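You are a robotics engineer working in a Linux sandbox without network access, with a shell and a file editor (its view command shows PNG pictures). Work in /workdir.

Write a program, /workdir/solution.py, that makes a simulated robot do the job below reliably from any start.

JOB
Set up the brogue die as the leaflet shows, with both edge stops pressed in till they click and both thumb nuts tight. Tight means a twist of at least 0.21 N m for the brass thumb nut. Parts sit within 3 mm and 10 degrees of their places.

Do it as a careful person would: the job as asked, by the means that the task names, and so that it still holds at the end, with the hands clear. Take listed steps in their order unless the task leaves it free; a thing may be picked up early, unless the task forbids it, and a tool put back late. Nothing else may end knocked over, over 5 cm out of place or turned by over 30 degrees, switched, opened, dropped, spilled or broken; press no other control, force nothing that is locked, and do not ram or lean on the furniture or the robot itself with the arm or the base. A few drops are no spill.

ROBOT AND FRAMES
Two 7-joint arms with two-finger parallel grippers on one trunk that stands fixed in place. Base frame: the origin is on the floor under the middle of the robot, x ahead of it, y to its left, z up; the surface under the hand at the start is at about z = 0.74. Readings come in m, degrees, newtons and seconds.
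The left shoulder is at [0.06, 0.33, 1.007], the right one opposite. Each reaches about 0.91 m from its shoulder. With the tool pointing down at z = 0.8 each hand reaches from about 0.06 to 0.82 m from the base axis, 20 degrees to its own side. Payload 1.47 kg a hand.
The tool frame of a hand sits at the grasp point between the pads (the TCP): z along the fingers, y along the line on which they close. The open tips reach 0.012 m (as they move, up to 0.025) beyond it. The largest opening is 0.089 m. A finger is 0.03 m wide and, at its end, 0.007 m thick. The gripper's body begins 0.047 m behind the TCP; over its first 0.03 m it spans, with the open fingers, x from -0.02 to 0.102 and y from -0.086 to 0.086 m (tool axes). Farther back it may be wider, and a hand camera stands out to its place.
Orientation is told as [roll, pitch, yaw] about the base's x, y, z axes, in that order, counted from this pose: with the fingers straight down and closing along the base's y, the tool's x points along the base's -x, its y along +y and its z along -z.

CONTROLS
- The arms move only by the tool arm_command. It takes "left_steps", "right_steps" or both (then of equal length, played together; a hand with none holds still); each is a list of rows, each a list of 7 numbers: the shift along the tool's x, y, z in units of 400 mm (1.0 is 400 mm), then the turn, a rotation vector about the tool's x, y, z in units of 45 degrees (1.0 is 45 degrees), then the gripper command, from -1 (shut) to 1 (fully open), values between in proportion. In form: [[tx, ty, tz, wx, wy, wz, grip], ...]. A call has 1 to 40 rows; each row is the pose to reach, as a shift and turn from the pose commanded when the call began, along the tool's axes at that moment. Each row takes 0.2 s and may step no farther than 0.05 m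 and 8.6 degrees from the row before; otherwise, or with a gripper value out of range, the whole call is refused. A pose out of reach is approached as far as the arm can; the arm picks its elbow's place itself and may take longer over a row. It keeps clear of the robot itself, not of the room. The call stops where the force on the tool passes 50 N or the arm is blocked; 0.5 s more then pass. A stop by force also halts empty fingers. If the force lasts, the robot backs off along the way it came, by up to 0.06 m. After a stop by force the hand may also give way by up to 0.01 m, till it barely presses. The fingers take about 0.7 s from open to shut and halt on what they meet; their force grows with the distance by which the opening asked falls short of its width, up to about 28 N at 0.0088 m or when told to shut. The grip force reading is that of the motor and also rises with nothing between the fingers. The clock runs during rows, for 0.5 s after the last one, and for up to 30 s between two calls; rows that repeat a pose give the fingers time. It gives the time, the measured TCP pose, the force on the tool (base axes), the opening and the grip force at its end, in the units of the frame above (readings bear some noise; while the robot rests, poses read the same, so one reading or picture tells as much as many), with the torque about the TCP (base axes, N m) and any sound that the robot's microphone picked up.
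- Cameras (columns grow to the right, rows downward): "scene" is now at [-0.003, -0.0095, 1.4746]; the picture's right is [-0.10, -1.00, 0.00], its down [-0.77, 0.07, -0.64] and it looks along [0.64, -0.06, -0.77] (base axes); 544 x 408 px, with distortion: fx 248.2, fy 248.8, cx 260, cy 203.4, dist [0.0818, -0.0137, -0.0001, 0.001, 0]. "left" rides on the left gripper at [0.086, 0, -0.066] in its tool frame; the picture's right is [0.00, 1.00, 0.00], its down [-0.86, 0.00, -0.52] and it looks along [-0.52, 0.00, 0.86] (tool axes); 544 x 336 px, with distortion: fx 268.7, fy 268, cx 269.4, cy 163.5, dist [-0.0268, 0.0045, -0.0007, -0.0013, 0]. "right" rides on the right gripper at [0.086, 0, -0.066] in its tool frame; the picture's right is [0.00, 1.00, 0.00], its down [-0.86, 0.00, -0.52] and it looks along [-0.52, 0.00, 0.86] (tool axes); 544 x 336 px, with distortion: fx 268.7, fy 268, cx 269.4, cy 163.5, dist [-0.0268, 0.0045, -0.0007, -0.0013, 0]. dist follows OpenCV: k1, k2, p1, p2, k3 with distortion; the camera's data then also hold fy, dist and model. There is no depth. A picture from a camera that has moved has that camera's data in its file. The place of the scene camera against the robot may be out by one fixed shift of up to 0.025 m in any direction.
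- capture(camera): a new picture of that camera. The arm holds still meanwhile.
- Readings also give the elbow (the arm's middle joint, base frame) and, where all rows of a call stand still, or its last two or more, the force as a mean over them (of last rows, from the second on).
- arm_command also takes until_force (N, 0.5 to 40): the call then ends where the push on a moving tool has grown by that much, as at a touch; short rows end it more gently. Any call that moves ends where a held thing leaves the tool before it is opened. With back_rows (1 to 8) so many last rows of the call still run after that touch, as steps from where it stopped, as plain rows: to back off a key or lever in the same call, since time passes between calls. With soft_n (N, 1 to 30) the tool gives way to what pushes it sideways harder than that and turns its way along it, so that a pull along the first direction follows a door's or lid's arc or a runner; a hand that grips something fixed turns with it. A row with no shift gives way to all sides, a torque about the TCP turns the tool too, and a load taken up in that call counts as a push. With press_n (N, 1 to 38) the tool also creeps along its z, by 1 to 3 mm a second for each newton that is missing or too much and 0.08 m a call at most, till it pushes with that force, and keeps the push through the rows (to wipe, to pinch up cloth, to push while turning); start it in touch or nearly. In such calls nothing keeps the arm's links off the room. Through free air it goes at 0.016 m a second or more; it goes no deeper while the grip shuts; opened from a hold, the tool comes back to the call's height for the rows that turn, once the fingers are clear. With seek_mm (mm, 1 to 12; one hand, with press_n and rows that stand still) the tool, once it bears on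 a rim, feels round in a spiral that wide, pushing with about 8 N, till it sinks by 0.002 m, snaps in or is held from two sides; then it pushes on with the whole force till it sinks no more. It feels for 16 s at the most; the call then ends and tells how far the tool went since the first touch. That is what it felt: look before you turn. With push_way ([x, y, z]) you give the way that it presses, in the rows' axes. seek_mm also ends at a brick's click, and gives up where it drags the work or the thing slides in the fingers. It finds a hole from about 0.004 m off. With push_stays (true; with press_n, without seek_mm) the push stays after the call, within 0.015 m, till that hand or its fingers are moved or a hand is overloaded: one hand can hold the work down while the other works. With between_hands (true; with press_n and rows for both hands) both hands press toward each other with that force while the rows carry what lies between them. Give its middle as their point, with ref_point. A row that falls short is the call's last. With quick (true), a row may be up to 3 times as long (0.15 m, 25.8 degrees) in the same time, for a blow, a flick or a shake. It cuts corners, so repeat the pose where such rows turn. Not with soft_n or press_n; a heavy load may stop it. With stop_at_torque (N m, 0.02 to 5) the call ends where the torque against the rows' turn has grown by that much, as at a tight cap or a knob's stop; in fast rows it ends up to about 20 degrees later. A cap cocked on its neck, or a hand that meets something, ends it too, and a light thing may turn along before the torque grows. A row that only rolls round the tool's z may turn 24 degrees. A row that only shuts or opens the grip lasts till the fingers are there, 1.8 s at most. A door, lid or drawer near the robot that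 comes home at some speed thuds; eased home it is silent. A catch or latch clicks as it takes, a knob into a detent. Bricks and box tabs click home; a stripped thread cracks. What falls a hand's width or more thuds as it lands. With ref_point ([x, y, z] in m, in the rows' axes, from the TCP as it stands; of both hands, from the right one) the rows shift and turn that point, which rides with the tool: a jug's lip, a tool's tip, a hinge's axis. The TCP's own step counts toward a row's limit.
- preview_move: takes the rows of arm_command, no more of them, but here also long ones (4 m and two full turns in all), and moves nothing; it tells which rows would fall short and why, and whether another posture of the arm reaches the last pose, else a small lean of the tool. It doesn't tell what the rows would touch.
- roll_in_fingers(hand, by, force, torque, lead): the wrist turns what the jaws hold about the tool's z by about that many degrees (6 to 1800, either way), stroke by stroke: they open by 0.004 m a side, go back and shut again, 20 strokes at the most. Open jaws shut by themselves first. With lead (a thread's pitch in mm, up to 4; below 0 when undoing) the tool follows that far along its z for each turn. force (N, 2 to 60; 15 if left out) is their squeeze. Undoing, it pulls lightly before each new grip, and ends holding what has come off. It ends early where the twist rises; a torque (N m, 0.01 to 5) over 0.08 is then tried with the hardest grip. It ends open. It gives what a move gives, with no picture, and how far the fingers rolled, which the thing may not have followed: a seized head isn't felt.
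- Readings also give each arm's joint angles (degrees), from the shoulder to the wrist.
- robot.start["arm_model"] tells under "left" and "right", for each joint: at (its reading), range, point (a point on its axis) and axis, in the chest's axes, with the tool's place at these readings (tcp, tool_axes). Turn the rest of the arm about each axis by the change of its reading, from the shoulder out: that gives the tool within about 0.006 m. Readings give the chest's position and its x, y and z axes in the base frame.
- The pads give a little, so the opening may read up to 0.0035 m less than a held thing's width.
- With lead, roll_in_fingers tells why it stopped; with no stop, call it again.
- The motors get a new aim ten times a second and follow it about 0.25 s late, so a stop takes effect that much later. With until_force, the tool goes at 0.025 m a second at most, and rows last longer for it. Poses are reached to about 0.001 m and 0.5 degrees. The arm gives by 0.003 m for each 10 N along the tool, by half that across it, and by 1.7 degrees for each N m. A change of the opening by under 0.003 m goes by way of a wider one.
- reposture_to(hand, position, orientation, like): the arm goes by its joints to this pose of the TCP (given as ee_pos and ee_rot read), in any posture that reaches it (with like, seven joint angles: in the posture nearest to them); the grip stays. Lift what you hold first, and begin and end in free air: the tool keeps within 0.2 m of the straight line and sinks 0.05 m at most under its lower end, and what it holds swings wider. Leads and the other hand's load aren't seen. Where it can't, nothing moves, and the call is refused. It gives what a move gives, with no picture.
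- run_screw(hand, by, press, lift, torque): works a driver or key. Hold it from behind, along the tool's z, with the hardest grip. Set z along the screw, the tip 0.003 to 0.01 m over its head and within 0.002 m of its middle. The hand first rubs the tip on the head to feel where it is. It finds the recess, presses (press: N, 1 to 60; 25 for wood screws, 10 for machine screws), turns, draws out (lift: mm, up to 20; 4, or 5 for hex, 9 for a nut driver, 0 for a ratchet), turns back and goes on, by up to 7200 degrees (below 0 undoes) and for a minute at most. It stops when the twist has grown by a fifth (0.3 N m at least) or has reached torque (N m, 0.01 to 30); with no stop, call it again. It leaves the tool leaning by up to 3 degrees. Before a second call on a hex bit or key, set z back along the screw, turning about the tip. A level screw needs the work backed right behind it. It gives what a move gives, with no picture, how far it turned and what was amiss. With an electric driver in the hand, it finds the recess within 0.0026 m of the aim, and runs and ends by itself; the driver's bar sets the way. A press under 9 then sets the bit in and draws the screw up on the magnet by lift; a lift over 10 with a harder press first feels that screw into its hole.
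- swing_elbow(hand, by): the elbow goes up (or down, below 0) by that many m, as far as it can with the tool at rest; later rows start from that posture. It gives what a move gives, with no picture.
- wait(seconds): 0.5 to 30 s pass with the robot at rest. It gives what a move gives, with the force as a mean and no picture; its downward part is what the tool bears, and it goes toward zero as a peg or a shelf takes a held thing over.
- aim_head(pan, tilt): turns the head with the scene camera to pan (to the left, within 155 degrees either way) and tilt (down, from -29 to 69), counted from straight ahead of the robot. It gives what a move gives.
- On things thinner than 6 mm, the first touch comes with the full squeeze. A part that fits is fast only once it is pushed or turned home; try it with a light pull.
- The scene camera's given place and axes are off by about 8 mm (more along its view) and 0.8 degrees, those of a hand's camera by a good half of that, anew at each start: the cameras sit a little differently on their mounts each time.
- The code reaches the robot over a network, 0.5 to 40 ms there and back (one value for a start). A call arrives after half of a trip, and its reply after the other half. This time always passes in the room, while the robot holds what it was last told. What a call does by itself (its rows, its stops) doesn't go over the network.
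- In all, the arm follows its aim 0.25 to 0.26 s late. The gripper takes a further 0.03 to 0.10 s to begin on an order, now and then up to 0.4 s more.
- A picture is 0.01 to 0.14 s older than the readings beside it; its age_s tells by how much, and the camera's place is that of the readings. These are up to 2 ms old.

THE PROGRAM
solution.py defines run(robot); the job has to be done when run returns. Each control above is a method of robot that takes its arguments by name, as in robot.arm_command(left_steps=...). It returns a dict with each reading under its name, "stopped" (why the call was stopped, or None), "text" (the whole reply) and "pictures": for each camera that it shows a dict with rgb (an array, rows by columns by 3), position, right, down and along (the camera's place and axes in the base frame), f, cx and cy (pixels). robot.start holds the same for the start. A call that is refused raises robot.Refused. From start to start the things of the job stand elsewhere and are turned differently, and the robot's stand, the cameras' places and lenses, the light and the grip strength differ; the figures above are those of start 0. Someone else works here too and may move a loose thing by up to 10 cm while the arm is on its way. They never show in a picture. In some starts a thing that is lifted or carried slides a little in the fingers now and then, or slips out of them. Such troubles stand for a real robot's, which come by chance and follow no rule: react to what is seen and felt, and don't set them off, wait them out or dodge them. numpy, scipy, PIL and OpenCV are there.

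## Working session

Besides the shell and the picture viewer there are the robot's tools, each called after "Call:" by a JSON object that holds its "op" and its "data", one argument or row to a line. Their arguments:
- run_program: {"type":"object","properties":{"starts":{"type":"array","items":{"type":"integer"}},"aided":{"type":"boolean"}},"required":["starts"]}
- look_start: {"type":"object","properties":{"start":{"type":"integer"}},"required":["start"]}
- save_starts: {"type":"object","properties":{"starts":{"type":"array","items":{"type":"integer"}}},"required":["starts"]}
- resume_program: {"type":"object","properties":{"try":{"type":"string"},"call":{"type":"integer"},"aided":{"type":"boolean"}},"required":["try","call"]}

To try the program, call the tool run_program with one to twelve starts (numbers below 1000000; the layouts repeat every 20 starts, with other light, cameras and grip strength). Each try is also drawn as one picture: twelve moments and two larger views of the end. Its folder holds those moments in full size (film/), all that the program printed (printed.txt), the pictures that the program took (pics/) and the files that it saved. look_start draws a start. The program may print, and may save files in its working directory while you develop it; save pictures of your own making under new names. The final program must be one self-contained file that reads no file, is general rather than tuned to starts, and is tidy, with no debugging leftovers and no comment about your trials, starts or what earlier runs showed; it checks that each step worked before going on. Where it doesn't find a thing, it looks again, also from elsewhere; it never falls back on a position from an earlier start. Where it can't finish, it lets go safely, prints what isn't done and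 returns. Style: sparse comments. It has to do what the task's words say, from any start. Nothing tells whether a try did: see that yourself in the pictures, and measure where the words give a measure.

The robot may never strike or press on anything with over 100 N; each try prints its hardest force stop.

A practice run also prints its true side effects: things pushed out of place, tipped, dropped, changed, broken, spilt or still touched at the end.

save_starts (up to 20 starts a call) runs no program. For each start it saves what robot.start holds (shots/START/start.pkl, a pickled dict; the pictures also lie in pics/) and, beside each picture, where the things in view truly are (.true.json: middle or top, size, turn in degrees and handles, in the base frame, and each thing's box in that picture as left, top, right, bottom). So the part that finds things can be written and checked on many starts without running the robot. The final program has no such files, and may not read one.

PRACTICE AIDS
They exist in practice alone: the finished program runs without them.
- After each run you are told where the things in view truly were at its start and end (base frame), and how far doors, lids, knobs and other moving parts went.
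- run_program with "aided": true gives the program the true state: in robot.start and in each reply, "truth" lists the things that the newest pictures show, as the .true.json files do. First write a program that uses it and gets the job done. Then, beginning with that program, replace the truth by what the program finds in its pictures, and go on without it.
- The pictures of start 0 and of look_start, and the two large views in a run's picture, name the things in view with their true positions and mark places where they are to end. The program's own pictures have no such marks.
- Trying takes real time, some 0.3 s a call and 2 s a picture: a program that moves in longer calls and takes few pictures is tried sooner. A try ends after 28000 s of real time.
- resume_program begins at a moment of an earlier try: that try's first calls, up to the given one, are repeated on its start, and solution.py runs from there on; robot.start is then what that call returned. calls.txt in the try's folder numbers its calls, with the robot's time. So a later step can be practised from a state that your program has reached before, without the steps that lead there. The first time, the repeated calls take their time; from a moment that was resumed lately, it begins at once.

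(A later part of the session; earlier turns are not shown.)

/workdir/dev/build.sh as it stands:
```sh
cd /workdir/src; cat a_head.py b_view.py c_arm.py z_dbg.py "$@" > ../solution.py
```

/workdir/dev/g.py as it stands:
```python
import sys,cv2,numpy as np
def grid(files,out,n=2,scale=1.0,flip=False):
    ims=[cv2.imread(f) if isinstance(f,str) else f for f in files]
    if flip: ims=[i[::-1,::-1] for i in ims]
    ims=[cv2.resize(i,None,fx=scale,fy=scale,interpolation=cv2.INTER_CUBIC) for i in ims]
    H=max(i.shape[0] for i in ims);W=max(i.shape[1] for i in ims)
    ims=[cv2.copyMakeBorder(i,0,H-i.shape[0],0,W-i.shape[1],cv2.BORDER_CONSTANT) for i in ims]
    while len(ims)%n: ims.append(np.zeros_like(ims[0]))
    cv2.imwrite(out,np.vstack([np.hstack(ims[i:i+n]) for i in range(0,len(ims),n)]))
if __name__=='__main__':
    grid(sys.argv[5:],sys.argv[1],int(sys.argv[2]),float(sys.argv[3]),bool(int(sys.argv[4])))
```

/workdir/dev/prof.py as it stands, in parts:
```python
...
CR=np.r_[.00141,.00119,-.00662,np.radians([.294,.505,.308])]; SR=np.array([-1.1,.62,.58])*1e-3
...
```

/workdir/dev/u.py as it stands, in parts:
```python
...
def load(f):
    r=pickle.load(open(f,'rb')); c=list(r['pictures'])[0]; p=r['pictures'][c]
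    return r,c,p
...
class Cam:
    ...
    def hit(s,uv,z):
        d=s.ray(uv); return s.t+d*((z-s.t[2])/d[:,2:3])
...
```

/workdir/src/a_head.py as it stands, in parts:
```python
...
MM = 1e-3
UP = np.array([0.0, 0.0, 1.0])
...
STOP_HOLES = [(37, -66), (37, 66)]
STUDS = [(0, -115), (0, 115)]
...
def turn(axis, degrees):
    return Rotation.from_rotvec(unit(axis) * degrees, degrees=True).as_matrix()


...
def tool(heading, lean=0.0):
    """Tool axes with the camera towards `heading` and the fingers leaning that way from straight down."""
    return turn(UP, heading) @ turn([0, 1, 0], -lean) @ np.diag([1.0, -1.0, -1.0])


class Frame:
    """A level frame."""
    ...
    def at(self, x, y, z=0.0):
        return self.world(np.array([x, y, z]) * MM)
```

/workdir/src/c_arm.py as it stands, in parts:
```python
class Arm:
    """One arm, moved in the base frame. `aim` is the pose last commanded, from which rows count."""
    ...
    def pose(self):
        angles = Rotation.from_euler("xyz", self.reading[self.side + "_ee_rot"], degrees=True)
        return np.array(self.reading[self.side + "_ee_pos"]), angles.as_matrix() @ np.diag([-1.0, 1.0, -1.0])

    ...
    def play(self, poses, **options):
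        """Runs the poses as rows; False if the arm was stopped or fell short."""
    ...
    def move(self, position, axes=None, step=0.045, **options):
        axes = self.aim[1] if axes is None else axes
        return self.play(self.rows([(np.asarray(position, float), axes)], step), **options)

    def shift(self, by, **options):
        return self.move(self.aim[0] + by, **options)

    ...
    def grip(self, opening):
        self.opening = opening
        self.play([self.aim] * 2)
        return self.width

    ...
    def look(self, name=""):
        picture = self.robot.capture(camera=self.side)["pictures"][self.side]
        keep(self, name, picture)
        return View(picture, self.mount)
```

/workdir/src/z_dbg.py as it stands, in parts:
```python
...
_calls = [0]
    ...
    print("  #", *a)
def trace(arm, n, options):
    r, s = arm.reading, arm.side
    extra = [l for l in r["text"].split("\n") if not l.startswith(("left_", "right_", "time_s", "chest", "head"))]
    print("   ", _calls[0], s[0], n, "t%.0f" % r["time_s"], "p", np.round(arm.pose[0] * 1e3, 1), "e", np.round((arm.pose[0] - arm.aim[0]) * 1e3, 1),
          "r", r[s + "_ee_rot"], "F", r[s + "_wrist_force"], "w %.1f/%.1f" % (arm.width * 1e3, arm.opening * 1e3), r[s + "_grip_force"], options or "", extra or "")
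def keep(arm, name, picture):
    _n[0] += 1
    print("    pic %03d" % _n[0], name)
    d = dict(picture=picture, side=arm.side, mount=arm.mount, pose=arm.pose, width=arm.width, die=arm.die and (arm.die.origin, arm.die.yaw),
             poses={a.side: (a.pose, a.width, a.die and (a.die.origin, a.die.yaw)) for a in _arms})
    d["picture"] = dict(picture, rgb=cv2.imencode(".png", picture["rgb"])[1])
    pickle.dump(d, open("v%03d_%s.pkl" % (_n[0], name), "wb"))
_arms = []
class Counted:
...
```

```bash
cd /workdir; ls runs; cut -c1-330 runs/007*/printed.txt | head -120
```

```text
002_start1
003_start0
004_start0
005_start0
006_start0
007_start0
    1 l 2 t1 p [ 479.2  330.5 1049.3] e [-0.8  0.5 -0.7] r [0.1, -0.3, 0.1] F [-0.7, -0.5, -0.8] w 89.0/89.0 0.1  ["left joints allow a turn about the tool's z of: [50.0, -350.0]"]
    3 r 6 t6 p [ 479.7 -329.9 1049.9] e [-0.3  0.1 -0.1] r [0.1, 0.1, 0.1] F [0.3, 0.1, 0.6] w 89.0/89.0 0.1  ["right joints allow a turn about the tool's z of: [350.0, 0.0]"]
    5 r 7 t13 p [ 500.3  -61.5 1000.7] e [ 0.3 -1.5  0.7] r [-0.1, 24.7, 180.0] F [0.4, 0.7, 0.3] w 89.0/89.0 0.1  ["right joints allow a turn about the tool's z of: [130.0, -220.0]"]
    pic 001 survey
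  # (array([ 0.63073544, -0.02469164,  0.776     ]), 0.1324755547112204) (array([ 0.51276709, -0.02514683,  0.772     ]), 0.3732747754554424)
    7 r 4 t16 p [600.  -23.8 867.1] e [-0.7  1.   1.1] r [-0.3, 40.0, -179.7] F [0.0, 0.3, -0.5] w 89.0/89.0 0.1  ["right joints allow a turn about the tool's z of: [80.0, -270.0]"]
    8 r 1 t17 p [600.3 -22.7 867.1] e [-0.4  2.1  1.1] r [-0.3, 40.0, -179.7] F [-0.4, 0.8, -0.2] w 89.0/89.0 0.1  ["right joints allow a turn about the tool's z of: [80.0, -270.0]"]
    pic 002 cal
    10 r 8 t20 p [590.5 -33.7 860.7] e [-0.3  1.1 -0.3] r [0.1, 35.2, -116.9] F [1.1, -0.9, 0.2] w 89.0/89.0 0.1  ["right joints allow a turn about the tool's z of: [260.0, -180.0]"]
    11 r 1 t20 p [590.5 -33.9 860.7] e [-0.3  0.9 -0.3] r [0.1, 35.2, -116.9] F [1.3, -0.5, 0.8] w 89.0/89.0 0.0  ["right joints allow a turn about the tool's z of: [260.0, -180.0]"]
    pic 003 cal
    13 r 7 t23 p [520.4 -24.3 856.5] e [-0.3  0.6  0.5] r [0.2, 10.0, -71.6] F [-0.3, -0.3, -0.3] w 89.0/89.0 0.1  ["right joints allow a turn about the tool's z of: [250.0, -140.0]"]
    14 r 1 t24 p [520.7 -24.9 856.3] e [-0.   0.   0.3] r [0.2, 10.0, -71.5] F [-0.5, -0.3, -0.5] w 89.0/89.0 0.1  ["right joints allow a turn about the tool's z of: [250.0, -140.0]"]
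    pic 004 cal
    16 r 10 t26 p [500.6 -54.9 860.9] e [-0.2  0.1 -0.1] r [-0.3, 10.1, -151.9] F [-0.3, 0.0, -0.5] w 89.0/89.0 0.0  ["right joints allow a turn about the tool's z of: [160.0, -220.0]"]
    17 r 1 t27 p [500.  -55.1 860.9] e [-0.8 -0.1 -0.1] r [-0.3, 10.1, -151.9] F [-0.6, -0.2, 0.1] w 89.0/89.0 0.0  ["right joints allow a turn about the tool's z of: [160.0, -220.0]"]
    pic 005 cal
    19 r 10 t30 p [520.8 -55.6 855.1] e [-0.  -0.7 -0.9] r [0.0, 15.0, 133.2] F [0.0, 0.1, 0.0] w 89.0/89.0 0.1  ["right joints allow a turn about the tool's z of: [70.0, -300.0]"]
    20 r 1 t30 p [520.7 -55.5 855.3] e [-0.1 -0.6 -0.7] r [0.0, 15.1, 133.4] F [0.1, 0.7, 0.6] w 89.0/89.0 0.0  ["right joints allow a turn about the tool's z of: [70.0, -300.0]"]
    pic 006 cal
    22 r 9 t33 p [520.9 -64.7 860.8] e [ 0.1  0.2 -0.2] r [0.0, -0.2, 68.2] F [-0.8, 0.3, 0.3] w 89.0/89.0 0.1  ["right joints allow a turn about the tool's z of: [30.0, -360.0]"]
    23 r 1 t34 p [521.1 -64.8 860.8] e [ 0.3  0.1 -0.2] r [0.0, -0.2, 68.3] F [-0.1, 0.1, 0.1] w 89.0/89.0 0.2  ["right joints allow a turn about the tool's z of: [30.0, -360.0]"]
    pic 007 cal
    25 r 9 t36 p [531.2 -54.9 876. ] e [0.4 0.  0. ] r [0.1, -5.0, 1.2] F [0.7, 0.0, -0.1] w 89.0/89.0 0.0  ["right joints allow a turn about the tool's z of: [0.0, -360.0]"]
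    26 r 1 t37 p [531.4 -54.8 875.6] e [ 0.6  0.1 -0.4] r [0.0, -4.8, 1.3] F [-0.8, -0.4, -0.3] w 89.0/89.0 0.0  ["right joints allow a turn about the tool's z of: [0.0, -360.0]"]
    pic 008 cal
  # mount [ 1.11  1.42 -6.38  0.37  0.58  0.28] [(array([633.84, -29.38, 776.42]), 0.04), (array([513.99, -29.48, 772.62]), 0.04)] med 0.048 [(0, 0, 12), (0, 1, 14), (1, 0, 12), (2, 0, 10), (2, 1, 8), (3, 0, 6), (3, 1, 13), (4, 1, 14), (5, 0, 9), (5, 1, 13), (6, 0, 7), (6, 1, 14), (7, 0, 12), (7, 1, 14)] jit [[-0.21, 0.41, 0.11]
    28 r 15 t50 p [530.4 -55.1 956.2] e [-0.4 -0.2  0.2] r [-0.4, -0.1, 120.1] F [-0.2, -0.6, 0.4] w 89.0/89.0 0.0  ["right joints allow a turn about the tool's z of: [120.0, -260.0]"]
    29 r 8 t52 p [ 450.2 -329.5  999. ] e [ 0.2  0.5 -1. ] r [-0.3, 0.1, -179.7] F [-0.1, 0.0, -0.6] w 89.0/89.0 0.1  ["right joints allow a turn about the tool's z of: [170.0, -230.0]"]
    30 l 8 t54 p [ 500.4  -20.2 1000.9] e [ 0.4 -0.2  0.9] r [0.1, 25.1, -179.9] F [1.4, -0.4, 0.8] w 89.0/89.0 0.2  ["left joints allow a turn about the tool's z of: [250.0, -110.0]"]
    pic 009 survey
  # (array([ 0.64098786, -0.02906843,  0.776     ]), 0.4562603150997404) (array([ 0.52128602, -0.02985799,  0.772     ]), 0.2574431080179096)
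    32 l 4 t56 p [609.6 -30.  866.3] e [-1.4 -0.7  0.3] r [0.0, 40.3, -179.6] F [0.2, 1.3, -0.3] w 89.0/89.0 0.0  ["left joints allow a turn about the tool's z of: [270.0, -80.0]"]
    33 l 1 t57 p [609.8 -29.8 866.7] e [-1.2 -0.5  0.7] r [0.0, 40.4, -179.5] F [0.1, 0.0, -0.3] w 89.0/89.0 0.0  ["left joints allow a turn about the tool's z of: [270.0, -80.0]"]
    pic 010 cal
    35 l 9 t59 p [601.1 -19.2 862.3] e [0.2 0.2 1.3] r [-0.4, 35.0, 113.1] F [0.0, -0.3, 0.4] w 89.0/89.0 0.0  ["left joints allow a turn about the tool's z of: [170.0, -250.0]"]
    36 l 1 t60 p [600.8 -19.5 861.8] e [-0.1 -0.1  0.8] r [-0.4, 35.0, 113.1] F [0.0, -0.5, -0.3] w 89.0/89.0 0.0  ["left joints allow a turn about the tool's z of: [170.0, -250.0]"]
    pic 011 cal
    38 l 7 t62 p [531.8 -28.7 856.6] e [0.8 1.2 0.6] r [-0.1, 10.0, 68.5] F [0.2, 0.3, 0.1] w 89.0/89.0 0.0  ["left joints allow a turn about the tool's z of: [130.0, -250.0]"]
    39 l 1 t63 p [531.1 -30.  856.4] e [ 0.1 -0.1  0.4] r [-0.2, 9.8, 68.3] F [0.5, 0.4, -0.2] w 89.0/89.0 0.1  ["left joints allow a turn about the tool's z of: [130.0, -250.0]"]
    pic 012 cal
    41 l 11 t66 p [511.4   0.  861.4] e [0.6 0.1 0.4] r [0.0, 10.0, 148.4] F [0.1, -0.3, -0.3] w 89.0/89.0 0.0  ["left joints allow a turn about the tool's z of: [220.0, -160.0]"]
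    42 l 1 t66 p [ 5.113e+02 -5.000e-01  8.616e+02] e [ 0.5 -0.4  0.6] r [0.0, 10.1, 148.2] F [-0.1, -0.3, 0.6] w 89.0/89.0 0.2  ["left joints allow a turn about the tool's z of: [220.0, -160.0]"]
    pic 013 cal
    44 l 10 t69 p [ 5.315e+02 -1.000e-01  8.563e+02] e [ 0.7 -0.2  0.3] r [0.1, 15.0, -136.4] F [0.5, 0.2, -0.8] w 89.0/89.0 0.1  ["left joints allow a turn about the tool's z of: [290.0, -70.0]"]
    45 l 1 t70 p [5.317e+02 2.000e-01 8.557e+02] e [ 0.9  0.1 -0.3] r [0.1, 15.0, -136.6] F [-0.6, 0.0, 0.7] w 89.0/89.0 0.0  ["left joints allow a turn about the tool's z of: [290.0, -70.0]"]
    pic 014 cal
    47 l 9 t72 p [531.5  10.3 861. ] e [0.8 0.2 0. ] r [0.2, 0.0, -71.5] F [-0.3, -0.6, 1.3] w 89.0/89.0 0.3  ["left joints allow a turn about the tool's z of: [350.0, -30.0]"]
    48 l 1 t73 p [531.4  10.1 860.9] e [ 0.7  0.  -0.1] r [0.2, 0.0, -71.7] F [-0.5, -0.3, -0.4] w 89.0/89.0 0.0  ["left joints allow a turn about the tool's z of: [350.0, -30.0]"]
    pic 015 cal
    50 l 9 t76 p [541.    0.9 876.3] e [0.2 0.8 0.3] r [0.0, -5.3, -0.6] F [-0.2, -0.6, -0.1] w 89.0/89.0 0.1  ["left joints allow a turn about the tool's z of: [360.0, 0.0]"]
    51 l 1 t78 p [5.410e+02 2.000e-01 8.765e+02] e [0.2 0.1 0.5] r [0.0, -5.3, -0.6] F [-0.6, 0.0, -0.6] w 89.0/89.0 0.1  ["left joints allow a turn about the tool's z of: [360.0, 0.0]"]
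    pic 016 cal
  # mount [ 0.63  2.13 -1.79 -0.53 -0.06  0.46] [(array([636.1 , -30.63, 776.43]), -0.03), (array([516.17, -30.51, 772.69]), -0.03)] med 0.057 [(0, 0, 12), (0, 1, 14), (1, 0, 12), (2, 0, 11), (2, 1, 8), (3, 0, 8), (3, 1, 13), (4, 1, 14), (5, 0, 11), (5, 1, 13), (6, 0, 10), (6, 1, 14), (7, 0, 12), (7, 1, 14)] jit [[-0.04, 0.22, -
    53 l 15 t89 p [5.410e+02 2.000e-01 9.564e+02] e [0.2 0.1 0.4] r [0.2, -0.1, -120.0] F [0.9, -0.9, 0.2] w 89.0/89.0 0.1  ["left joints allow a turn about the tool's z of: [260.0, -110.0]"]
    54 l 8 t91 p [448.7 330.3 999.5] e [-1.3  0.3 -0.5] r [0.3, 0.1, 179.6] F [-0.5, -0.5, -0.6] w 89.0/89.0 0.0  ["left joints allow a turn about the tool's z of: [170.0, -230.0]"]
PUNCH s (-95, 230) (13, -44) (0, 0)
    55 l 5 t93 p [540.4 200.2 866. ] e [0.4 0.8 0.4] r [0.0, 30.0, 179.9] F [1.0, 0.5, 0.8] w 18.9/18.5 0.0  ["left joints allow a turn about the tool's z of: [220.0, -210.0]"]
    56 l 4 t94 p [540.5 198.6 836.3] e [ 0.5 -0.8  0.7] r [0.1, 30.1, 179.9] F [0.4, 0.0, 0.4] w 18.9/18.5 0.2  ["left joints allow a turn about the tool's z of: [240.0, -210.0]"]
    57 l 4 t95 p [539.7 200.  835.1] e [-0.3  0.6 -0.5] r [0.1, 30.1, 179.9] F [0.2, 0.2, -0.7] w 18.9/18.5 0.0  ["left joints allow a turn about the tool's z of: [240.0, -210.0]"]
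    58 l 4 t97 p [540.  199.9 835.9] e [0.  0.5 0.3] r [0.1, 30.1, -179.6] F [-0.6, 0.2, -0.1] w 18.9/18.5 0.0  ["left joints allow a turn about the tool's z of: [240.0, -210.0]"]
    59 l 4 t98 p [540.  198.7 835.6] e [ 0.  -0.7 -0. ] r [-0.5, 30.2, 179.6] F [0.0, -0.3, 0.4] w 18.9/18.5 0.0  ["left joints allow a turn about the tool's z of: [240.0, -210.0]"]
    pic 017 pre
    61 l 6 t100 p [540.5 199.8 806.1] e [0.5 0.4 0.5] r [-0.5, 30.2, 179.6] F [0.0, -0.3, 0.2] w 18.9/18.5 0.0 {'until_force': 5} ["left joints allow a turn about the tool's z of: [130.0, -220.0]"]
    62 l 2 t101 p [540.4 199.6 806.1] e [0.4 0.2 0.5] r [-0.6, 29.8, 179.6] F [0.2, 0.3, 1.1] w 8.8/0.0 28.2  ["left joints allow a turn about the tool's z of: [130.0, -220.0]"]
    pic 018 grasp
    64 l 4 t102 p [539.5 199.7 880.7] e [-0.5  0.3  0.1] r [-0.6, 29.7, 179.6] F [-0.9, 0.3, -0.6] w 8.8/0.0 27.8  ["left joints allow a turn about the tool's z of: [220.0, -210.0]"]
    65 l 7 t104 p [648.2 -75.4 882.9] e [ 0.4 -0.8  0.3] r [0.0, 29.6, -180.0] F [0.1, -0.6, 0.5] w 8.8/0.0 27.3  ["left joints allow a turn about the tool's z of: [240.0, -170.0]"]
    pic 019 carried
    67 l 5 t106 p [647.9 -74.2 831. ] e [0.1 0.4 0.4] r [0.0, 29.6, 180.0] F [-0.1, -0.3, 0.2] w 8.8/0.0 27.3  ["left joints allow a turn about the tool's z of: [240.0, -170.0]"]
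    68 l 4 t107 p [647.8 -75.3 830.7] e [-0.  -0.7  0.1] r [0.0, 30.1, 180.0] F [0.3, -0.1, 0.3] w 8.8/0.0 28.2  ["left joints allow a turn about the tool's z of: [250.0, -170.0]"]
    69 l 4 t108 p [647.8 -74.1 830.2] e [-0.   0.5 -0.4] r [0.0, 30.1, 180.0] F [1.0, -0.4, 0.0] w 8.8/0.0 28.2  ["left joints allow a turn about the tool's z of: [250.0, -170.0]"]
    70 l 4 t110 p [648.2 -75.3 831.1] e [ 0.4 -0.7  0.5] r [0.0, 30.1, -180.0] F [-0.1, 0.4, -0.6] w 8.8/0.0 27.7  ["left joints allow a turn about the tool's z of: [250.0, -170.0]"]
    pic 020 hover
  # local [-0.    0.24  0.  ]
    72 l 5 t111 p [648.2 -74.3 826.5] e [0.4 0.3 7.9] r [0.0, 30.0, 180.0] F [-0.8, -0.6, 0.1] w 8.8/0.0 27.9 {'until_force': 3} ["left joints allow a turn about the tool's z of: [250.0, -170.0]", "stopped in row 4 (left hand): the force on the tool changed by as much as was asked; the commanded pose now lies on the row's line, 
    pic 021 miss
    74 l 1 t112 p [647.4 -74.5 833.8] e [-0.4  0.1  1.2] r [0.0, 30.1, 180.0] F [-0.7, -0.1, -0.5] w 8.8/0.0 28.3  ["left joints allow a turn about the tool's z of: [240.0, -170.0]"]
    75 l 4 t114 p [647.5 -74.8 831.3] e [-0.3 -0.2  0.7] r [0.0, 30.1, 180.0] F [-0.3, 1.2, -0.4] w 8.8/0.0 28.2  ["left joints allow a turn about the tool's z of: [250.0, -170.0]"]
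    76 l 4 t115 p [647.3 -74.6 830.8] e [-0.5  0.   0.2] r [0.1, 30.1, -180.0] F [0.9, -0.2, -0.5] w 8.8/0.0 27.3  ["left joints allow a turn about the tool's z of: [250.0, -170.0]"]
    77 l 4 t116 p [648.7 -73.7 830.7] e [0.9 0.9 0.1] r [-0.1, 29.6, 179.9] F [0.2, -0.2, 0.9] w 8.8/0.0 28.0  ["left joints allow a turn about the tool's z of: [240.0, -170.0]"]
    78 l 4 t118 p [647.5 -75.1 830.5] e [-0.3 -0.5 -0.1] r [0.0, 30.1, 180.0] F [0.9, -0.7, -0.3] w 8.8/0.0 28.0  ["left joints allow a turn about the tool's z of: [250.0, -170.0]"]
    79 l 4 t119 p [648.  -74.4 826.4] e [0.2 0.2 7.8] r [-0.1, 30.1, 180.0] F [0.2, 1.5, -0.6] w 8.8/0.0 27.7 {'until_force': 3} ["left joints allow a turn about the tool's z of: [250.0, -170.0]", "stopped in row 3 (left hand): the force on the tool changed by as much as was asked; the commanded pose now lies on the row's line, 
    80 l 6 t120 p [647.9 -74.9 827. ] e [ 0.1 -0.3 17.4] r [-0.1, 30.1, 179.9] F [-0.6, 1.2, 0.7] w 8.8/0.0 28.1 {'until_force': 3} ["left joints allow a turn about the tool's z of: [250.0, -170.0]", "stopped in row 3 (left hand): the force on the tool changed by as much as was asked; the commanded pose now lies on the row's lin
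    81 l 2 t121 p [647.  -75.7 827.2] e [-0.9 -0.8  0.2] r [0.0, 30.1, 179.9] F [0.4, -0.3, -0.3] w 11.6/12.0 0.1  ["left joints allow a turn about the tool's z of: [250.0, -170.0]"]
    82 l 4 t122 p [647.6 -75.  857.5] e [-0.2 -0.4 -0.1] r [0.6, 30.0, -179.8] F [-0.5, -0.2, 0.4] w 11.6/12.0 0.0  ["left joints allow a turn about the tool's z of: [240.0, -170.0]"]
    pic 022 done
    84 l 1 t123 p [647.2 -74.4 887.4] e [-0.6  0.2 -0.2] r [0.5, 30.0, -179.8] F [-0.1, 0.3, 0.3] w 11.6/12.0 0.1  ["left joints allow a turn about the tool's z of: [240.0, -170.0]"]
PUNCH s (-40, 186) (13, 0) (0.7, 0)
    85 l 6 t125 p [594.3 154.3 863.6] e [-0.6 -1.1 -2. ] r [0.6, 30.1, -179.9] F [-0.3, -0.1, 0.0] w 18.7/18.5 0.1  ["left joints allow a turn about the tool's z of: [230.0, -200.0]"]
    86 l 4 t126 p [594.6 155.  833.4] e [-0.3 -0.4 -2.2] r [0.5, 30.0, -179.9] F [0.3, -0.2, 0.5] w 18.7/18.5 0.1  ["left joints allow a turn about the tool's z of: [240.0, -200.0]"]
    87 l 4 t128 p [595.4 155.6 836.3] e [0.5 0.2 0.7] r [-0.1, 30.1, 179.9] F [-0.6, 0.3, -0.1] w 18.7/18.5 0.0  ["left joints allow a turn about the tool's z of: [240.0, -200.0]"]
    88 l 4 t129 p [595.2 155.1 835.8] e [ 0.3 -0.3  0.2] r [-0.1, 30.1, 179.9] F [0.5, 0.1, 0.3] w 18.7/18.5 0.0  ["left joints allow a turn about the tool's z of: [240.0, -200.0]"]
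    89 l 4 t130 p [594.2 155.7 835.3] e [-0.7  0.3 -0.3] r [-0.1, 30.0, 179.9] F [-0.2, 0.6, -0.1] w 18.7/18.5 0.0  ["left joints allow a turn about the tool's z of: [240.0, -200.0]"]
    pic 023 pre
    91 l 6 t132 p [595.2 155.3 806.6] e [ 0.3 -0.1  1. ] r [-0.1, 30.1, 179.8] F [0.3, -0.6, 0.3] w 18.7/18.5 0.1 {'until_force': 5} ["left joints allow a turn about the tool's z of: [250.0, -210.0]"]
    92 l 2 t133 p [594.8 154.7 805.5] e [-0.1 -0.7 -0.1] r [-0.1, 29.7, 179.9] F [-0.8, 0.0, 1.4] w 8.7/0.0 27.8  ["left joints allow a turn about the tool's z of: [250.0, -210.0]"]
    pic 024 grasp
    94 l 4 t135 p [595.6 155.3 881.5] e [ 0.7 -0.1  0.9] r [-0.1, 29.7, 179.8] F [-0.5, -0.5, 0.8] w 8.7/0.0 27.8  ["left joints allow a turn about the tool's z of: [220.0, -200.0]"]
    95 l 5 t136 p [649.7 -31.1 881.8] e [ 1.2 -0.5 -0.8] r [-0.1, 29.7, 179.8] F [-0.4, -0.1, -0.6] w 8.7/0.0 27.8  ["left joints allow a turn about the tool's z of: [240.0, -170.0]"]
    pic 025 carried
    97 l 5 t138 p [649.4 -31.4 831.1] e [ 0.9 -0.8  0.5] r [-0.1, 29.7, 179.9] F [0.4, -0.1, -0.5] w 8.7/0.0 27.6  ["left joints allow a turn about the tool's z of: [250.0, -170.0]"]
    98 l 4 t140 p [648.1 -30.3 830.2] e [-0.4  0.3 -0.4] r [0.3, 30.0, -179.9] F [-0.1, -0.1, 0.3] w 8.7/0.0 27.6  ["left joints allow a turn about the tool's z of: [250.0, -170.0]"]
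    99 l 4 t141 p [648.2 -30.5 831.2] e [-0.3  0.1  0.6] r [-0.2, 30.1, 179.8] F [-0.7, 0.2, 0.2] w 8.7/0.0 27.7  ["left joints allow a turn about the tool's z of: [250.0, -170.0]"]
    100 l 4 t142 p [648.4 -30.  830.6] e [-0.1  0.6 -0. ] r [0.4, 30.1, -179.8] F [0.7, -0.5, -0.1] w 8.7/0.0 28.1  ["left joints allow a turn about the tool's z of: [250.0, -170.0]"]
    pic 026 hover
  # local [-0.25  0.05  0.  ]
    102 l 4 t144 p [649.4 -30.7 826.9] e [ 0.9 -0.1  8.3] r [0.4, 30.1, -179.8] F [0.0, 0.9, 0.2] w 8.7/0.0 27.0 {'until_force': 3} ["left joints allow a turn about the tool's z of: [250.0, -170.0]", "stopped in row 4 (left hand): the force on the tool changed by as much as was asked; the commanded pose now lies on the row's lin
    pic 027 miss
    104 l 1 t144 p [647.8 -30.6 832.2] e [-0.7  0.  -0.4] r [-0.2, 30.1, 179.8] F [1.1, 0.8, -1.1] w 8.7/0.0 27.5  ["left joints allow a turn about the tool's z of: [250.0, -170.0]"]
    105 l 4 t146 p [647.7 -30.4 831.3] e [-0.1  0.2  0.7] r [-0.2, 30.1, 179.9] F [0.1, 0.4, 0.0] w 8.7/0.0 28.4  ["left joints allow a turn about the tool's z of: [250.0, -170.0]"]
    106 l 4 t147 p [648.1 -30.2 830.1] e [ 0.3  0.4 -0.5] r [-0.3, 29.7, 179.8] F [0.0, -0.1, -0.7] w 8.7/0.0 28.6  ["left joints allow a turn about the tool's z of: [250.0, -170.0]"]
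    107 l 4 t148 p [646.8 -30.9 830.7] e [-1.  -0.3  0.1] r [0.4, 30.1, -179.9] F [0.0, 0.0, -0.3] w 8.7/0.0 27.7  ["left joints allow a turn about the tool's z of: [250.0, -170.0]"]
    108 l 4 t150 p [648.1 -30.3 830.7] e [0.3 0.3 0.1] r [-0.2, 30.2, 179.8] F [0.0, 0.4, -1.0] w 8.7/0.0 28.1  ["left joints allow a turn about the tool's z of: [250.0, -170.0]"]
    109 l 5 t151 p [648.  -30.6 825.8] e [0.2 0.  7.2] r [-0.2, 30.2, 179.8] F [0.3, 0.6, 1.0] w 8.7/0.0 27.6 {'until_force': 3} ["left joints allow a turn about the tool's z of: [250.0, -170.0]", "stopped in row 4 (left hand): the force on the tool changed by as much as was asked; the commanded pose now lies on the row's line, 
    110 l 6 t152 p [648.  -30.8 825.9] e [ 0.2 -0.2 16.3] r [-0.2, 30.2, 179.8] F [-1.1, -0.6, 1.1] w 8.7/0.0 27.8 {'until_force': 3} ["left joints allow a turn about the tool's z of: [250.0, -170.0]", "stopped in row 2 (left hand): the force on the tool changed by as much as was asked; the commanded pose now lies on the row's l
    111 l 2 t153 p [648.  -30.8 825.9] e [0. 0. 0.] r [-0.2, 30.2, 179.8] F [0.1, -0.3, 0.1] w 11.6/12.0 0.0  ["left joints allow a turn about the tool's z of: [250.0, -170.0]"]
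    112 l 4 t155 p [648.5 -31.2 857.3] e [ 0.7 -0.6 -0.3] r [0.2, 29.8, -179.7] F [-0.2, 0.4, 0.6] w 11.6/12.0 0.1  ["left joints allow a turn about the tool's z of: [240.0, -170.0]"]
    pic 028 done
    114 l 1 t156 p [648.6 -30.9 887.3] e [ 0.8 -0.3 -0.3] r [0.2, 29.9, -179.7] F [0.3, -0.1, 0.4] w 11.6/12.0 0.0  ["left joints allow a turn about the tool's z of: [240.0, -170.0]"]
```

```bash
cd /workdir; grep -E "PUNCH|until_force': 3|local" runs/007*/printed.txt | sed -E 's/\[?"left joints[^"]*"//; s/the force on the tool changed.*//; s/ r \[[^]]*\]//; s/\{.*\}//' | cut -c1-130 | tail -42
cat >> dev/u.py <<'E'
import glob
def V(run,n):
    f=glob.glob(f'/workdir/runs/{run}*/v{n:03d}_*.pkl')[0]; d=pickle.load(open(f,'rb')); d['picture']['rgb']=cv2.imdecode(d['picture']['rgb'],1); d['name']=f.split('/')[-1][:-4]; return d
def show(run,ns,out='/workdir/dev/v.png',n=3,scale=1.0,crop=None,flip=False):
    ims=[]
    for k in ns:
        d=V(run,k); im=d['picture']['rgb'][...,::-1]
        if crop: im=im[crop[1]:crop[3],crop[0]:crop[2]]
        if flip: im=im[::-1,::-1]
        im=cv2.resize(im,None,fx=scale,fy=scale,interpolation=cv2.INTER_CUBIC); cv2.putText(im,d['name'],(3,14),0,.5,(0,255,255)); ims.append(im)
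    grid(ims,out,n)
E
cd dev; python3 -c "
from u import *
show('007',[17,18,19,20,21,22,53,54,56,80,82,84],n=4,scale=2,crop=(170,110,370,300))"
```

```text
    109 l 5 t151 p [648.  -30.6 825.8] e [0.2 0.  7.2] F [0.3, 0.6, 1.0] w 8.7/0.0 27.6  , "stopped in row 4 (left hand): 
    110 l 6 t152 p [648.  -30.8 825.9] e [ 0.2 -0.2 16.3] F [-1.1, -0.6, 1.1] w 8.7/0.0 27.8  , "stopped in row 2 (left hand): 
PUNCH s (-95, 318) (13, 44) (0, 0.7)
  # local [0.03 0.06 0.  ]
    129 l 5 t173 p [647.8  14.1 819.3] e [-0.1  0.   0.7] F [0.5, 0.4, -1.4] w 8.5/0.0 28.2  ]
    130 l 4 t174 p [648.1  13.6 813.7] e [ 0.2 -0.5  4.1] F [-1.0, 0.1, 0.1] w 8.5/0.0 27.9  , "stopped in row 4 (left hand): 
PUNCH s (-40, 274) (-13, -44) (1.4, 0)
  # local [-0.17  0.13  0.  ]
    152 l 4 t200 p [623.9 -74.8 827.9] e [ 0.7 -0.2  9.3] F [0.0, 0.2, 0.4] w 8.9/0.0 28.0  , "stopped in row 3 (left hand): 
    159 l 4 t207 p [622.2 -74.3 826.7] e [0.4 0.3 8.1] F [0.1, -0.2, 0.3] w 8.9/0.0 28.2  , "stopped in row 3 (left hand): 
    160 l 6 t208 p [622.1 -74.4 826.6] e [ 0.3  0.2 17. ] F [1.1, -0.8, 0.8] w 8.9/0.0 28.3  , "stopped in row 2 (left hand): 
PUNCH s (15, 230) (-13, 0) (0, 1.4)
  # local [-0.04  0.17  0.  ]
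    182 l 4 t234 p [622.3 -29.6 819.1] e [ 0.5 -0.4  0.5] F [1.1, -2.5, 0.9] w 9.1/0.0 27.9  ]
    183 l 4 t236 p [622.4 -29.6 813.4] e [ 0.6 -0.4  3.8] F [0.0, -2.0, 0.6] w 9.1/0.0 27.7  , "stopped in row 4 (left hand): 
PUNCH s (15, 274) (-13, 44) (0, 0)
  # local [ 0.03 -0.13  0.  ]
    203 l 5 t258 p [621.9  13.4 825.8] e [0.  0.  7.2] F [0.2, 0.2, 0.5] w 8.9/0.0 28.1  , "stopped in row 4 (left hand): 
    210 l 4 t265 p [622.1  13.6 819. ] e [0.2 0.2 0.4] F [-1.1, -0.6, 0.0] w 8.9/0.0 28.1  ]
    211 l 4 t266 p [622.4  13.8 813.4] e [0.5 0.4 3.8] F [0.0, 0.6, 0.5] w 8.9/0.0 27.6  , "stopped in row 4 (left hand): 
PUNCH l (-95, 274) (0, -66) (0, 0)
  # local [0.1  0.22 0.  ]
    233 l 4 t291 p [634.9 -96.4 820.2] e [0.1 0.2 1.6] F [0.5, -0.1, 0.2] w 12.0/0.0 27.5  ]
PUNCH l (-40, 230) (0, -22) (0.7, 0)
  # local [-0.15  0.21  0.  ]
    252 l 5 t312 p [635.4 -52.7 827.3] e [-0.1 -0.1  8.7] F [0.2, 0.0, 0.3] w 12.0/0.0 28.2  , "stopped in row 4 (left hand): 
    256 l 5 t316 p [634.8 -52.6 818.7] e [-0.   0.   0.1] F [-1.1, -0.6, -0.5] w 12.0/0.0 27.9  ]
PUNCH l (15, 186) (0, 22) (0, 1.0)
  # local [-0.19 -0.11  0.  ]
    275 l 4 t336 p [635.2  -6.6 827.3] e [0.3 1.  8.7] F [-0.5, 0.8, 0.1] w 11.8/0.0 28.2  , "stopped in row 3 (left hand): 
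    282 l 4 t343 p [634.9  -8.4 818.3] e [ 0.   0.2 -0.3] F [-0.2, 0.1, 0.3] w 11.8/0.0 27.8  ]
PUNCH l (15, 318) (0, 66) (0, 0)
  # local [-0.18  0.14  0.  ]
    302 l 5 t366 p [634.9  35.9 825.6] e [0.  0.5 7. ] F [-0.3, -0.1, -0.2] w 11.9/0.0 27.8  , "stopped in row 4 (left hand): 
    309 l 4 t374 p [635.2  35.3 819.4] e [ 0.3 -0.1  0.8] F [-0.9, 1.7, -0.2] w 11.9/0.0 27.8  ]
PUNCH d (-95, 186) (0, -88) (0, 0)
  # local [0.03 0.54 0.  ]
    328 l 5 t395 p [ 635.4 -117.8  833.7] e [ 0.2 -0.1 -0.4] F [0.0, 0.5, -1.0] w 5.9/0.0 27.3  ]
PUNCH d (-40, 318) (0, 88) (0, 0)
  # local [-0.62  0.16  0.  ]
    349 l 5 t418 p [635.9  58.7 841.6] e [0.6 0.4 7.5] F [-0.5, -0.6, 0.3] w 6.0/0.0 27.1  , "stopped in row 4 (left hand): 
    355 l 5 t424 p [635.3  58.4 841.5] e [0.  0.1 7.4] F [-0.3, -0.1, -1.3] w 6.0/0.0 27.3  , "stopped in row 4 (left hand): 
```

View /workdir/dev/v.png

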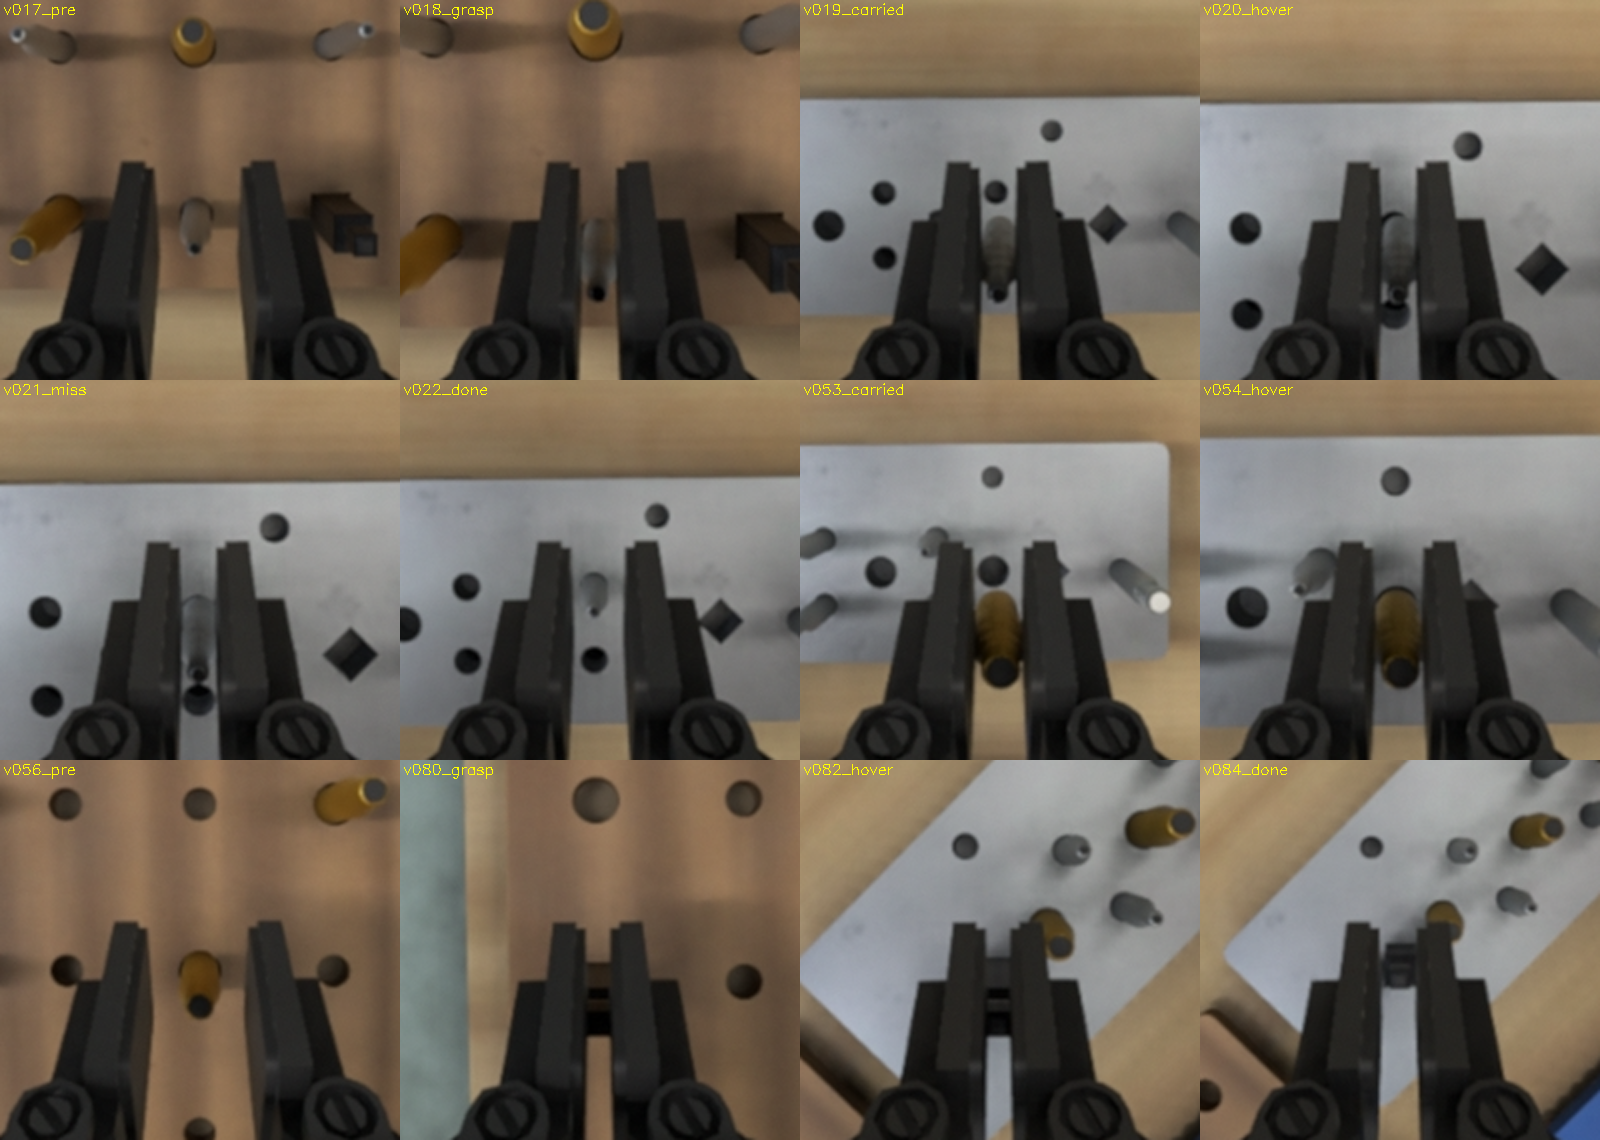

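```bash
cd /workdir/dev; python3 -c "
from prof import *
c=Cam(load('/workdir/runs/003_start0/s0.pkl')[2],CR)
for u,v in ((1333-925,782-571),(1511-925,782-571)):
    print(c.hit([543-u/1.7,335-v/1.7],0.808)-SR)
for u,v in ((1290-925,885-571),(1555-925,885-571),(1290-925,812-571),(1548-925,812-571)):
    print(c.hit([543-u/1.7,335-v/1.7],0.766)-SR)
"
cd ../src; python3 - <<'E'
s=open('z_dbg.py').read()
a=s.index('def trace');b=s.index('def keep')
s=s[:a]+'''def _f(v, k=1): return ",".join("%.1f" % (x * k) for x in v)
def trace(arm, n, options):
    r, s = arm.reading, arm.side
    extra = [l.replace("the force on the tool changed by as much as was asked; the commanded pose now lies on the row's line, as far along as the tool got", "touch") for l in r["text"].split("\\n") if not l.startswith(("left_", "right_", "time_s", "chest", "head", "left joints allow", "right joints allow"))]
    print("   ", _calls[0], s[0], n, "t%.0f" % r["time_s"], "p", _f(arm.pose[0], 1e3), "e", _f(arm.pose[0] - arm.aim[0], 1e3),
          "F", _f(r[s + "_wrist_force"]), "Tz", r[s + "_ft_torque"][2], "w%.1f/%.1f" % (arm.width * 1e3, arm.opening * 1e3), options or "", extra or "")
'''+s[b:]
open('z_dbg.py','w').write(s)
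E
cat > x2.py <<'E'
def setup(robot):
    robot = Counted(robot)
    robot.start.setdefault("arm_model", {"left": {"point": [[0.06, 0.33, 0]]}, "right": {"point": [[0.06, -0.33, 0]]}})
    L, R = Arm(robot, "left"), Arm(robot, "right"); _arms.extend([L, R])
    R.mount = np.r_[np.array([1.11, 1.42, -6.38]) * MM, np.radians([0.37, 0.58, 0.28])]; R.die = Frame(np.array([633.84, -29.38, 776.42]) * MM, 0.04)
    L.mount = np.r_[np.array([0.63, 2.13, -1.79]) * MM, np.radians([-0.53, -0.06, 0.46])]; L.die = Frame(np.array([636.1, -30.63, 776.43]) * MM, -0.03)
    return robot, L, R
def tcp(foot, heading, lean, low, ext=24.5):
    A = tool(heading, lean)
    if lean == 0: return foot + (low + ext) * MM * UP, A
    corner = foot + (low - 1.5) * MM * UP - 2 * MM * turn(UP, heading)[:, 0]
    return corner + A @ np.array([15, 0, -ext]) * MM, A
E
cat > x3.py <<'E'
def run(robot):
    print(list(robot.start))
    robot, L, R = setup(robot)
    D = R.die
    for src, dst in (((45, -228), STOP_HOLES[1]), ((45, -272), STOP_HOLES[0])):
        p, A = tcp(D.at(*src, -22), 0, 25, 36)
        R.opening = 26 * MM
        R.move(p + 70 * MM * UP, A); R.move(p + 35 * MM * UP, A)
        R.look("pre")
        R.move(p, step=5 * MM, until_force=5)
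        R.grip(0)
        R.move(p + 25 * MM * UP, step=5 * MM)
        R.move(p + 75 * MM * UP, step=0.02)
        q, A = tcp(D.at(*dst, 0), 0, 25, 36)
        R.move(q + 50 * MM * UP, A)
        R.move(q + 3 * MM * UP, A, step=0.012)
        R.look("hover")
        for f in (6, 6, 6, 6, 6) if dst[1] > 0 else (30,):
            R.move(q - 18 * MM * UP, step=3 * MM, until_force=f) if f > 6 else R.shift(-3.5 * MM * UP, step=2 * MM)
        R.look("in")
        R.move(R.pose[0] + 1.5 * MM * UP, step=2 * MM)
        R.shift(1.5 * MM * UP, step=2 * MM)
        R.grip(22 * MM)
        R.move(q + 40 * MM * UP, A, step=0.02)
        R.look("done")
    for src, dst in (((0.482, -0.297, 0.754), STUDS[1]), ((0.728, -0.355, 0.754), STUDS[0])):
        p, A = tcp(np.array(src) + [-0.0011, 0.0006, 0.0004], 0, 0, 14)
        R.opening = 36 * MM
        R.move(p + 90 * MM * UP, A); R.move(p + 35 * MM * UP, A)
        R.look("pre")
        R.move(p, step=5 * MM, until_force=5)
        R.grip(0)
        R.move(p + 100 * MM * UP, step=0.02)
        q, A = tcp(D.at(*dst, 51), 0, 0, 14)
        R.move(q + 25 * MM * UP, A)
        R.move(q + 3 * MM * UP, A, step=0.012)
        R.look("hover")
        R.move(q - 28 * MM * UP, step=4 * MM, until_force=8)
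        R.grip(27 * MM)
        R.move(q + 20 * MM * UP, A, step=0.02)
        R.look("done")
    p, A = tcp(D.at(-120, 0, -12), 90, 0, -3, 21.6)
    R.opening = 75 * MM
    R.move(p + 100 * MM * UP, A); R.move(p + 35 * MM * UP, A)
    R.look("pre")
    R.move(p, step=5 * MM, until_force=5)
    R.grip(0)
    R.look("grasp")
    R.move(p + 90 * MM * UP, step=0.02); R.play([R.aim] * 3)
    q, A = tcp(D.at(0, 0, 51), 90, 0, -3, 21.6)
    R.move(q + 15 * MM * UP, A, step=0.03)
    R.move(q + 3 * MM * UP, A, step=0.004)
    R.look("hover")
    R.move(q - 26 * MM * UP, step=3 * MM, until_force=8)
    R.look("in")
    R.move(q - 26 * MM * UP, step=3 * MM, until_force=12)
    R.grip(66 * MM)
    R.move(q + 40 * MM * UP, A, step=0.02)
    R.look("done")
    R.move(D.at(-60, 0, 90), tool(0, 35)); R.look("top")
E
sh ../dev/build.sh x2.py x3.py
```

```text
[[ 0.67992684 -0.25822884  0.80742   ]]
[[ 0.67927222 -0.32153004  0.80742   ]]
[[ 0.66070163 -0.23658385  0.76542   ]]
[[ 0.65994323 -0.34605856  0.76542   ]]
[[ 0.69862195 -0.23232361  0.76542   ]]
[[ 0.69752756 -0.34988397  0.76542   ]]
```

```bash
cd /workdir/src; sed -i 's/(45, -272)/(45, -292)/' x3.py; sh ../dev/build.sh x2.py x3.py
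```

```text
(no output)
```

Call:
{"op": "resume_program", "data": {
  "try": "007_start0",
  "call": 360,
  "aided": true
}}

```text
start 0: the program ran to its end; ended at 530 s after 83 calls; force stops 0; side effects: none; picture: runs/008_start0/film.png
truly, at the start (base frame, m): large punch middle [0.54, 0.244, 0.778], turned -90.0 degrees; large punch middle [0.595, 0.2, 0.778], turned -90.0 degrees; large punch middle [0.65, 0.288, 0.778], turned -90.0 degrees; large punch middle [0.65, 0.156, 0.778], turned -90.0 degrees; small punch middle [0.54, 0.288, 0.778], turned -90.0 degrees; small punch middle [0.54, 0.2, 0.778], turned -90.0 degrees; small punch middle [0.595, 0.244, 0.778], turned -90.0 degrees; small punch middle [0.595, 0.156, 0.778], turned -90.0 degrees; small punch middle [0.65, 0.244, 0.778], turned -90.0 degrees; small punch middle [0.65, 0.2, 0.778], turned -90.0 degrees; diamond punch middle [0.54, 0.156, 0.778], turned -90.0 degrees; diamond punch middle [0.595, 0.288, 0.778], turned -90.0 degrees; blue stripper plate middle [0.515, -0.03, 0.768], turned -90.0 degrees; red rubber spring middle [0.482, -0.297, 0.768], turned 78.0 degrees; brass thumb nut middle [0.515, -0.194, 0.762], turned 61.0 degrees; yellow edge stop middle [0.68, -0.258, 0.781], turned -90.0 degrees
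truly, at the end (base frame, m): large punch middle [0.635, -0.096, 0.786], turned -92.0 degrees; large punch middle [0.635, -0.052, 0.786], turned -90.0 degrees; large punch middle [0.635, 0.036, 0.786], turned -90.0 degrees; large punch middle [0.635, -0.008, 0.786], turned -89.0 degrees; small punch middle [0.648, 0.014, 0.786], turned -92.0 degrees; small punch middle [0.648, -0.074, 0.786], turned -91.0 degrees; small punch middle [0.622, -0.074, 0.786], turned -91.0 degrees; small punch middle [0.648, -0.03, 0.786], turned -91.0 degrees; small punch middle [0.622, 0.014, 0.786], turned -90.0 degrees; small punch middle [0.622, -0.03, 0.786], turned -99.0 degrees; diamond punch middle [0.622, -0.131, 0.781], turned 167.0 degrees; diamond punch middle [0.595, 0.288, 0.778], turned -90.0 degrees; blue stripper plate middle [0.634, -0.03, 0.808], turned -90.0 degrees; red rubber spring middle [0.635, 0.086, 0.79], turned 75.0 degrees; red rubber spring middle [0.635, -0.146, 0.79], turned -3.0 degrees; brass thumb nut middle [0.515, -0.194, 0.762], turned 61.0 degrees
2 t489 p 633.5,85.9,837.4 e -0.3,0.3,-0.5 F -0.1,0.0,-0.4 Tz -0.02 w26.7/27.0  
    50 r 3 t490 p 632.8,84.8,884.7 e -1.0,-0.8,-1.2 F -0.5,-0.1,-0.3 Tz 0.01 w26.7/27.0  
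    pic 011 done
    52 r 10 t493 p 726.8,-352.8,884.4 e -0.1,1.6,1.5 F 0.6,-0.2,1.4 Tz -0.03 w35.5/36.0  
    53 r 2 t494 p 726.7,-354.3,829.2 e -0.2,0.1,1.3 F -0.1,-0.3,0.6 Tz 0.0 w35.5/36.0  
    pic 012 pre
    55 r 8 t496 p 728.0,-354.1,793.4 e 1.1,0.3,0.5 F -0.4,0.0,0.0 Tz 0.02 w35.5/36.0 {'until_force': 5} 
    56 r 2 t497 p 728.0,-354.1,793.4 e 1.1,0.3,0.5 F 0.1,0.5,-0.4 Tz 0.0 w20.8/0.0  
    57 r 5 t499 p 727.3,-354.3,893.2 e 0.4,0.1,0.3 F -0.4,-0.3,-0.4 Tz 0.0 w20.8/0.0  
    58 r 6 t501 p 634.1,-145.3,890.6 e 0.2,-0.9,-0.3 F -0.3,0.4,0.6 Tz -0.01 w20.8/0.0  
    59 r 2 t502 p 634.6,-144.6,868.5 e 0.7,-0.2,-0.4 F 0.1,-0.6,-0.7 Tz -0.01 w20.8/0.0  
    pic 013 hover
    61 r 8 t504 p 634.4,-144.2,851.5 e 0.5,0.2,13.6 F 0.0,-0.6,1.1 Tz 0.0 w20.8/0.0 {'until_force': 8} ['stopped in row 7 (right hand): touch']
    62 r 2 t505 p 634.4,-144.2,851.4 e 0.0,0.0,-0.1 F 0.6,-0.4,-0.1 Tz 0.01 w26.8/27.0  
    63 r 2 t506 p 633.2,-144.6,885.0 e -0.7,-0.2,-0.9 F 0.3,-0.4,0.2 Tz -0.01 w26.8/27.0  
    pic 014 done
    65 r 12 t509 p 513.2,-29.8,883.2 e -0.6,-0.3,0.2 F -0.2,-0.4,1.2 Tz -0.02 w74.5/75.0  
    66 r 2 t510 p 514.0,-28.8,818.6 e 0.2,0.7,0.6 F 0.5,-0.8,1.0 Tz 0.02 w74.5/75.0  
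    pic 015 pre
    68 r 8 t512 p 513.5,-29.3,783.0 e -0.3,0.2,-0.0 F 0.0,-0.1,0.2 Tz 0.0 w74.5/75.0 {'until_force': 5} 
    69 r 2 t514 p 513.1,-29.5,783.1 e -0.7,-0.0,0.1 F -1.1,-0.5,0.6 Tz 0.03 w56.0/0.0  
    pic 016 grasp
    71 r 5 t516 p 512.8,-29.4,872.3 e -1.0,0.1,-0.7 F 0.7,0.2,-3.4 Tz -0.04 w56.0/0.0  
    72 r 3 t517 p 513.0,-29.3,872.5 e -0.8,0.2,-0.5 F -0.4,-0.3,-2.3 Tz 0.02 w56.0/0.0  
    73 r 5 t518 p 632.4,-29.3,859.8 e -1.4,0.1,-1.2 F -0.3,-0.5,-3.0 Tz -0.01 w56.0/0.0  
    74 r 4 t520 p 633.5,-29.7,847.9 e -0.3,-0.3,-1.1 F -0.3,-0.1,-2.9 Tz 0.01 w56.0/0.0  
    pic 017 hover
    76 r 10 t522 p 634.4,-29.5,822.9 e 0.6,-0.1,2.9 F 0.4,-0.8,2.9 Tz -0.04 w56.0/0.0 {'until_force': 8} 
    pic 018 in
    78 r 1 t523 p 634.4,-29.4,822.9 e 0.6,-0.0,2.9 F 0.8,-1.0,2.2 Tz -0.1 w56.0/0.0 {'until_force': 12} 
    79 r 2 t525 p 634.4,-29.4,822.9 e 0.6,-0.0,2.9 F 0.6,-0.1,0.1 Tz -0.04 w65.5/66.0  
    80 r 4 t526 p 633.1,-29.8,886.5 e -0.7,-0.4,0.5 F -0.1,0.2,0.2 Tz 0.02 w65.5/66.0  
    pic 019 done
    82 r 12 t530 p 572.6,-29.0,866.3 e -1.2,0.4,-0.1 F 0.0,-0.9,0.3 Tz -0.01 w65.5/66.0  
    pic 020 top
```

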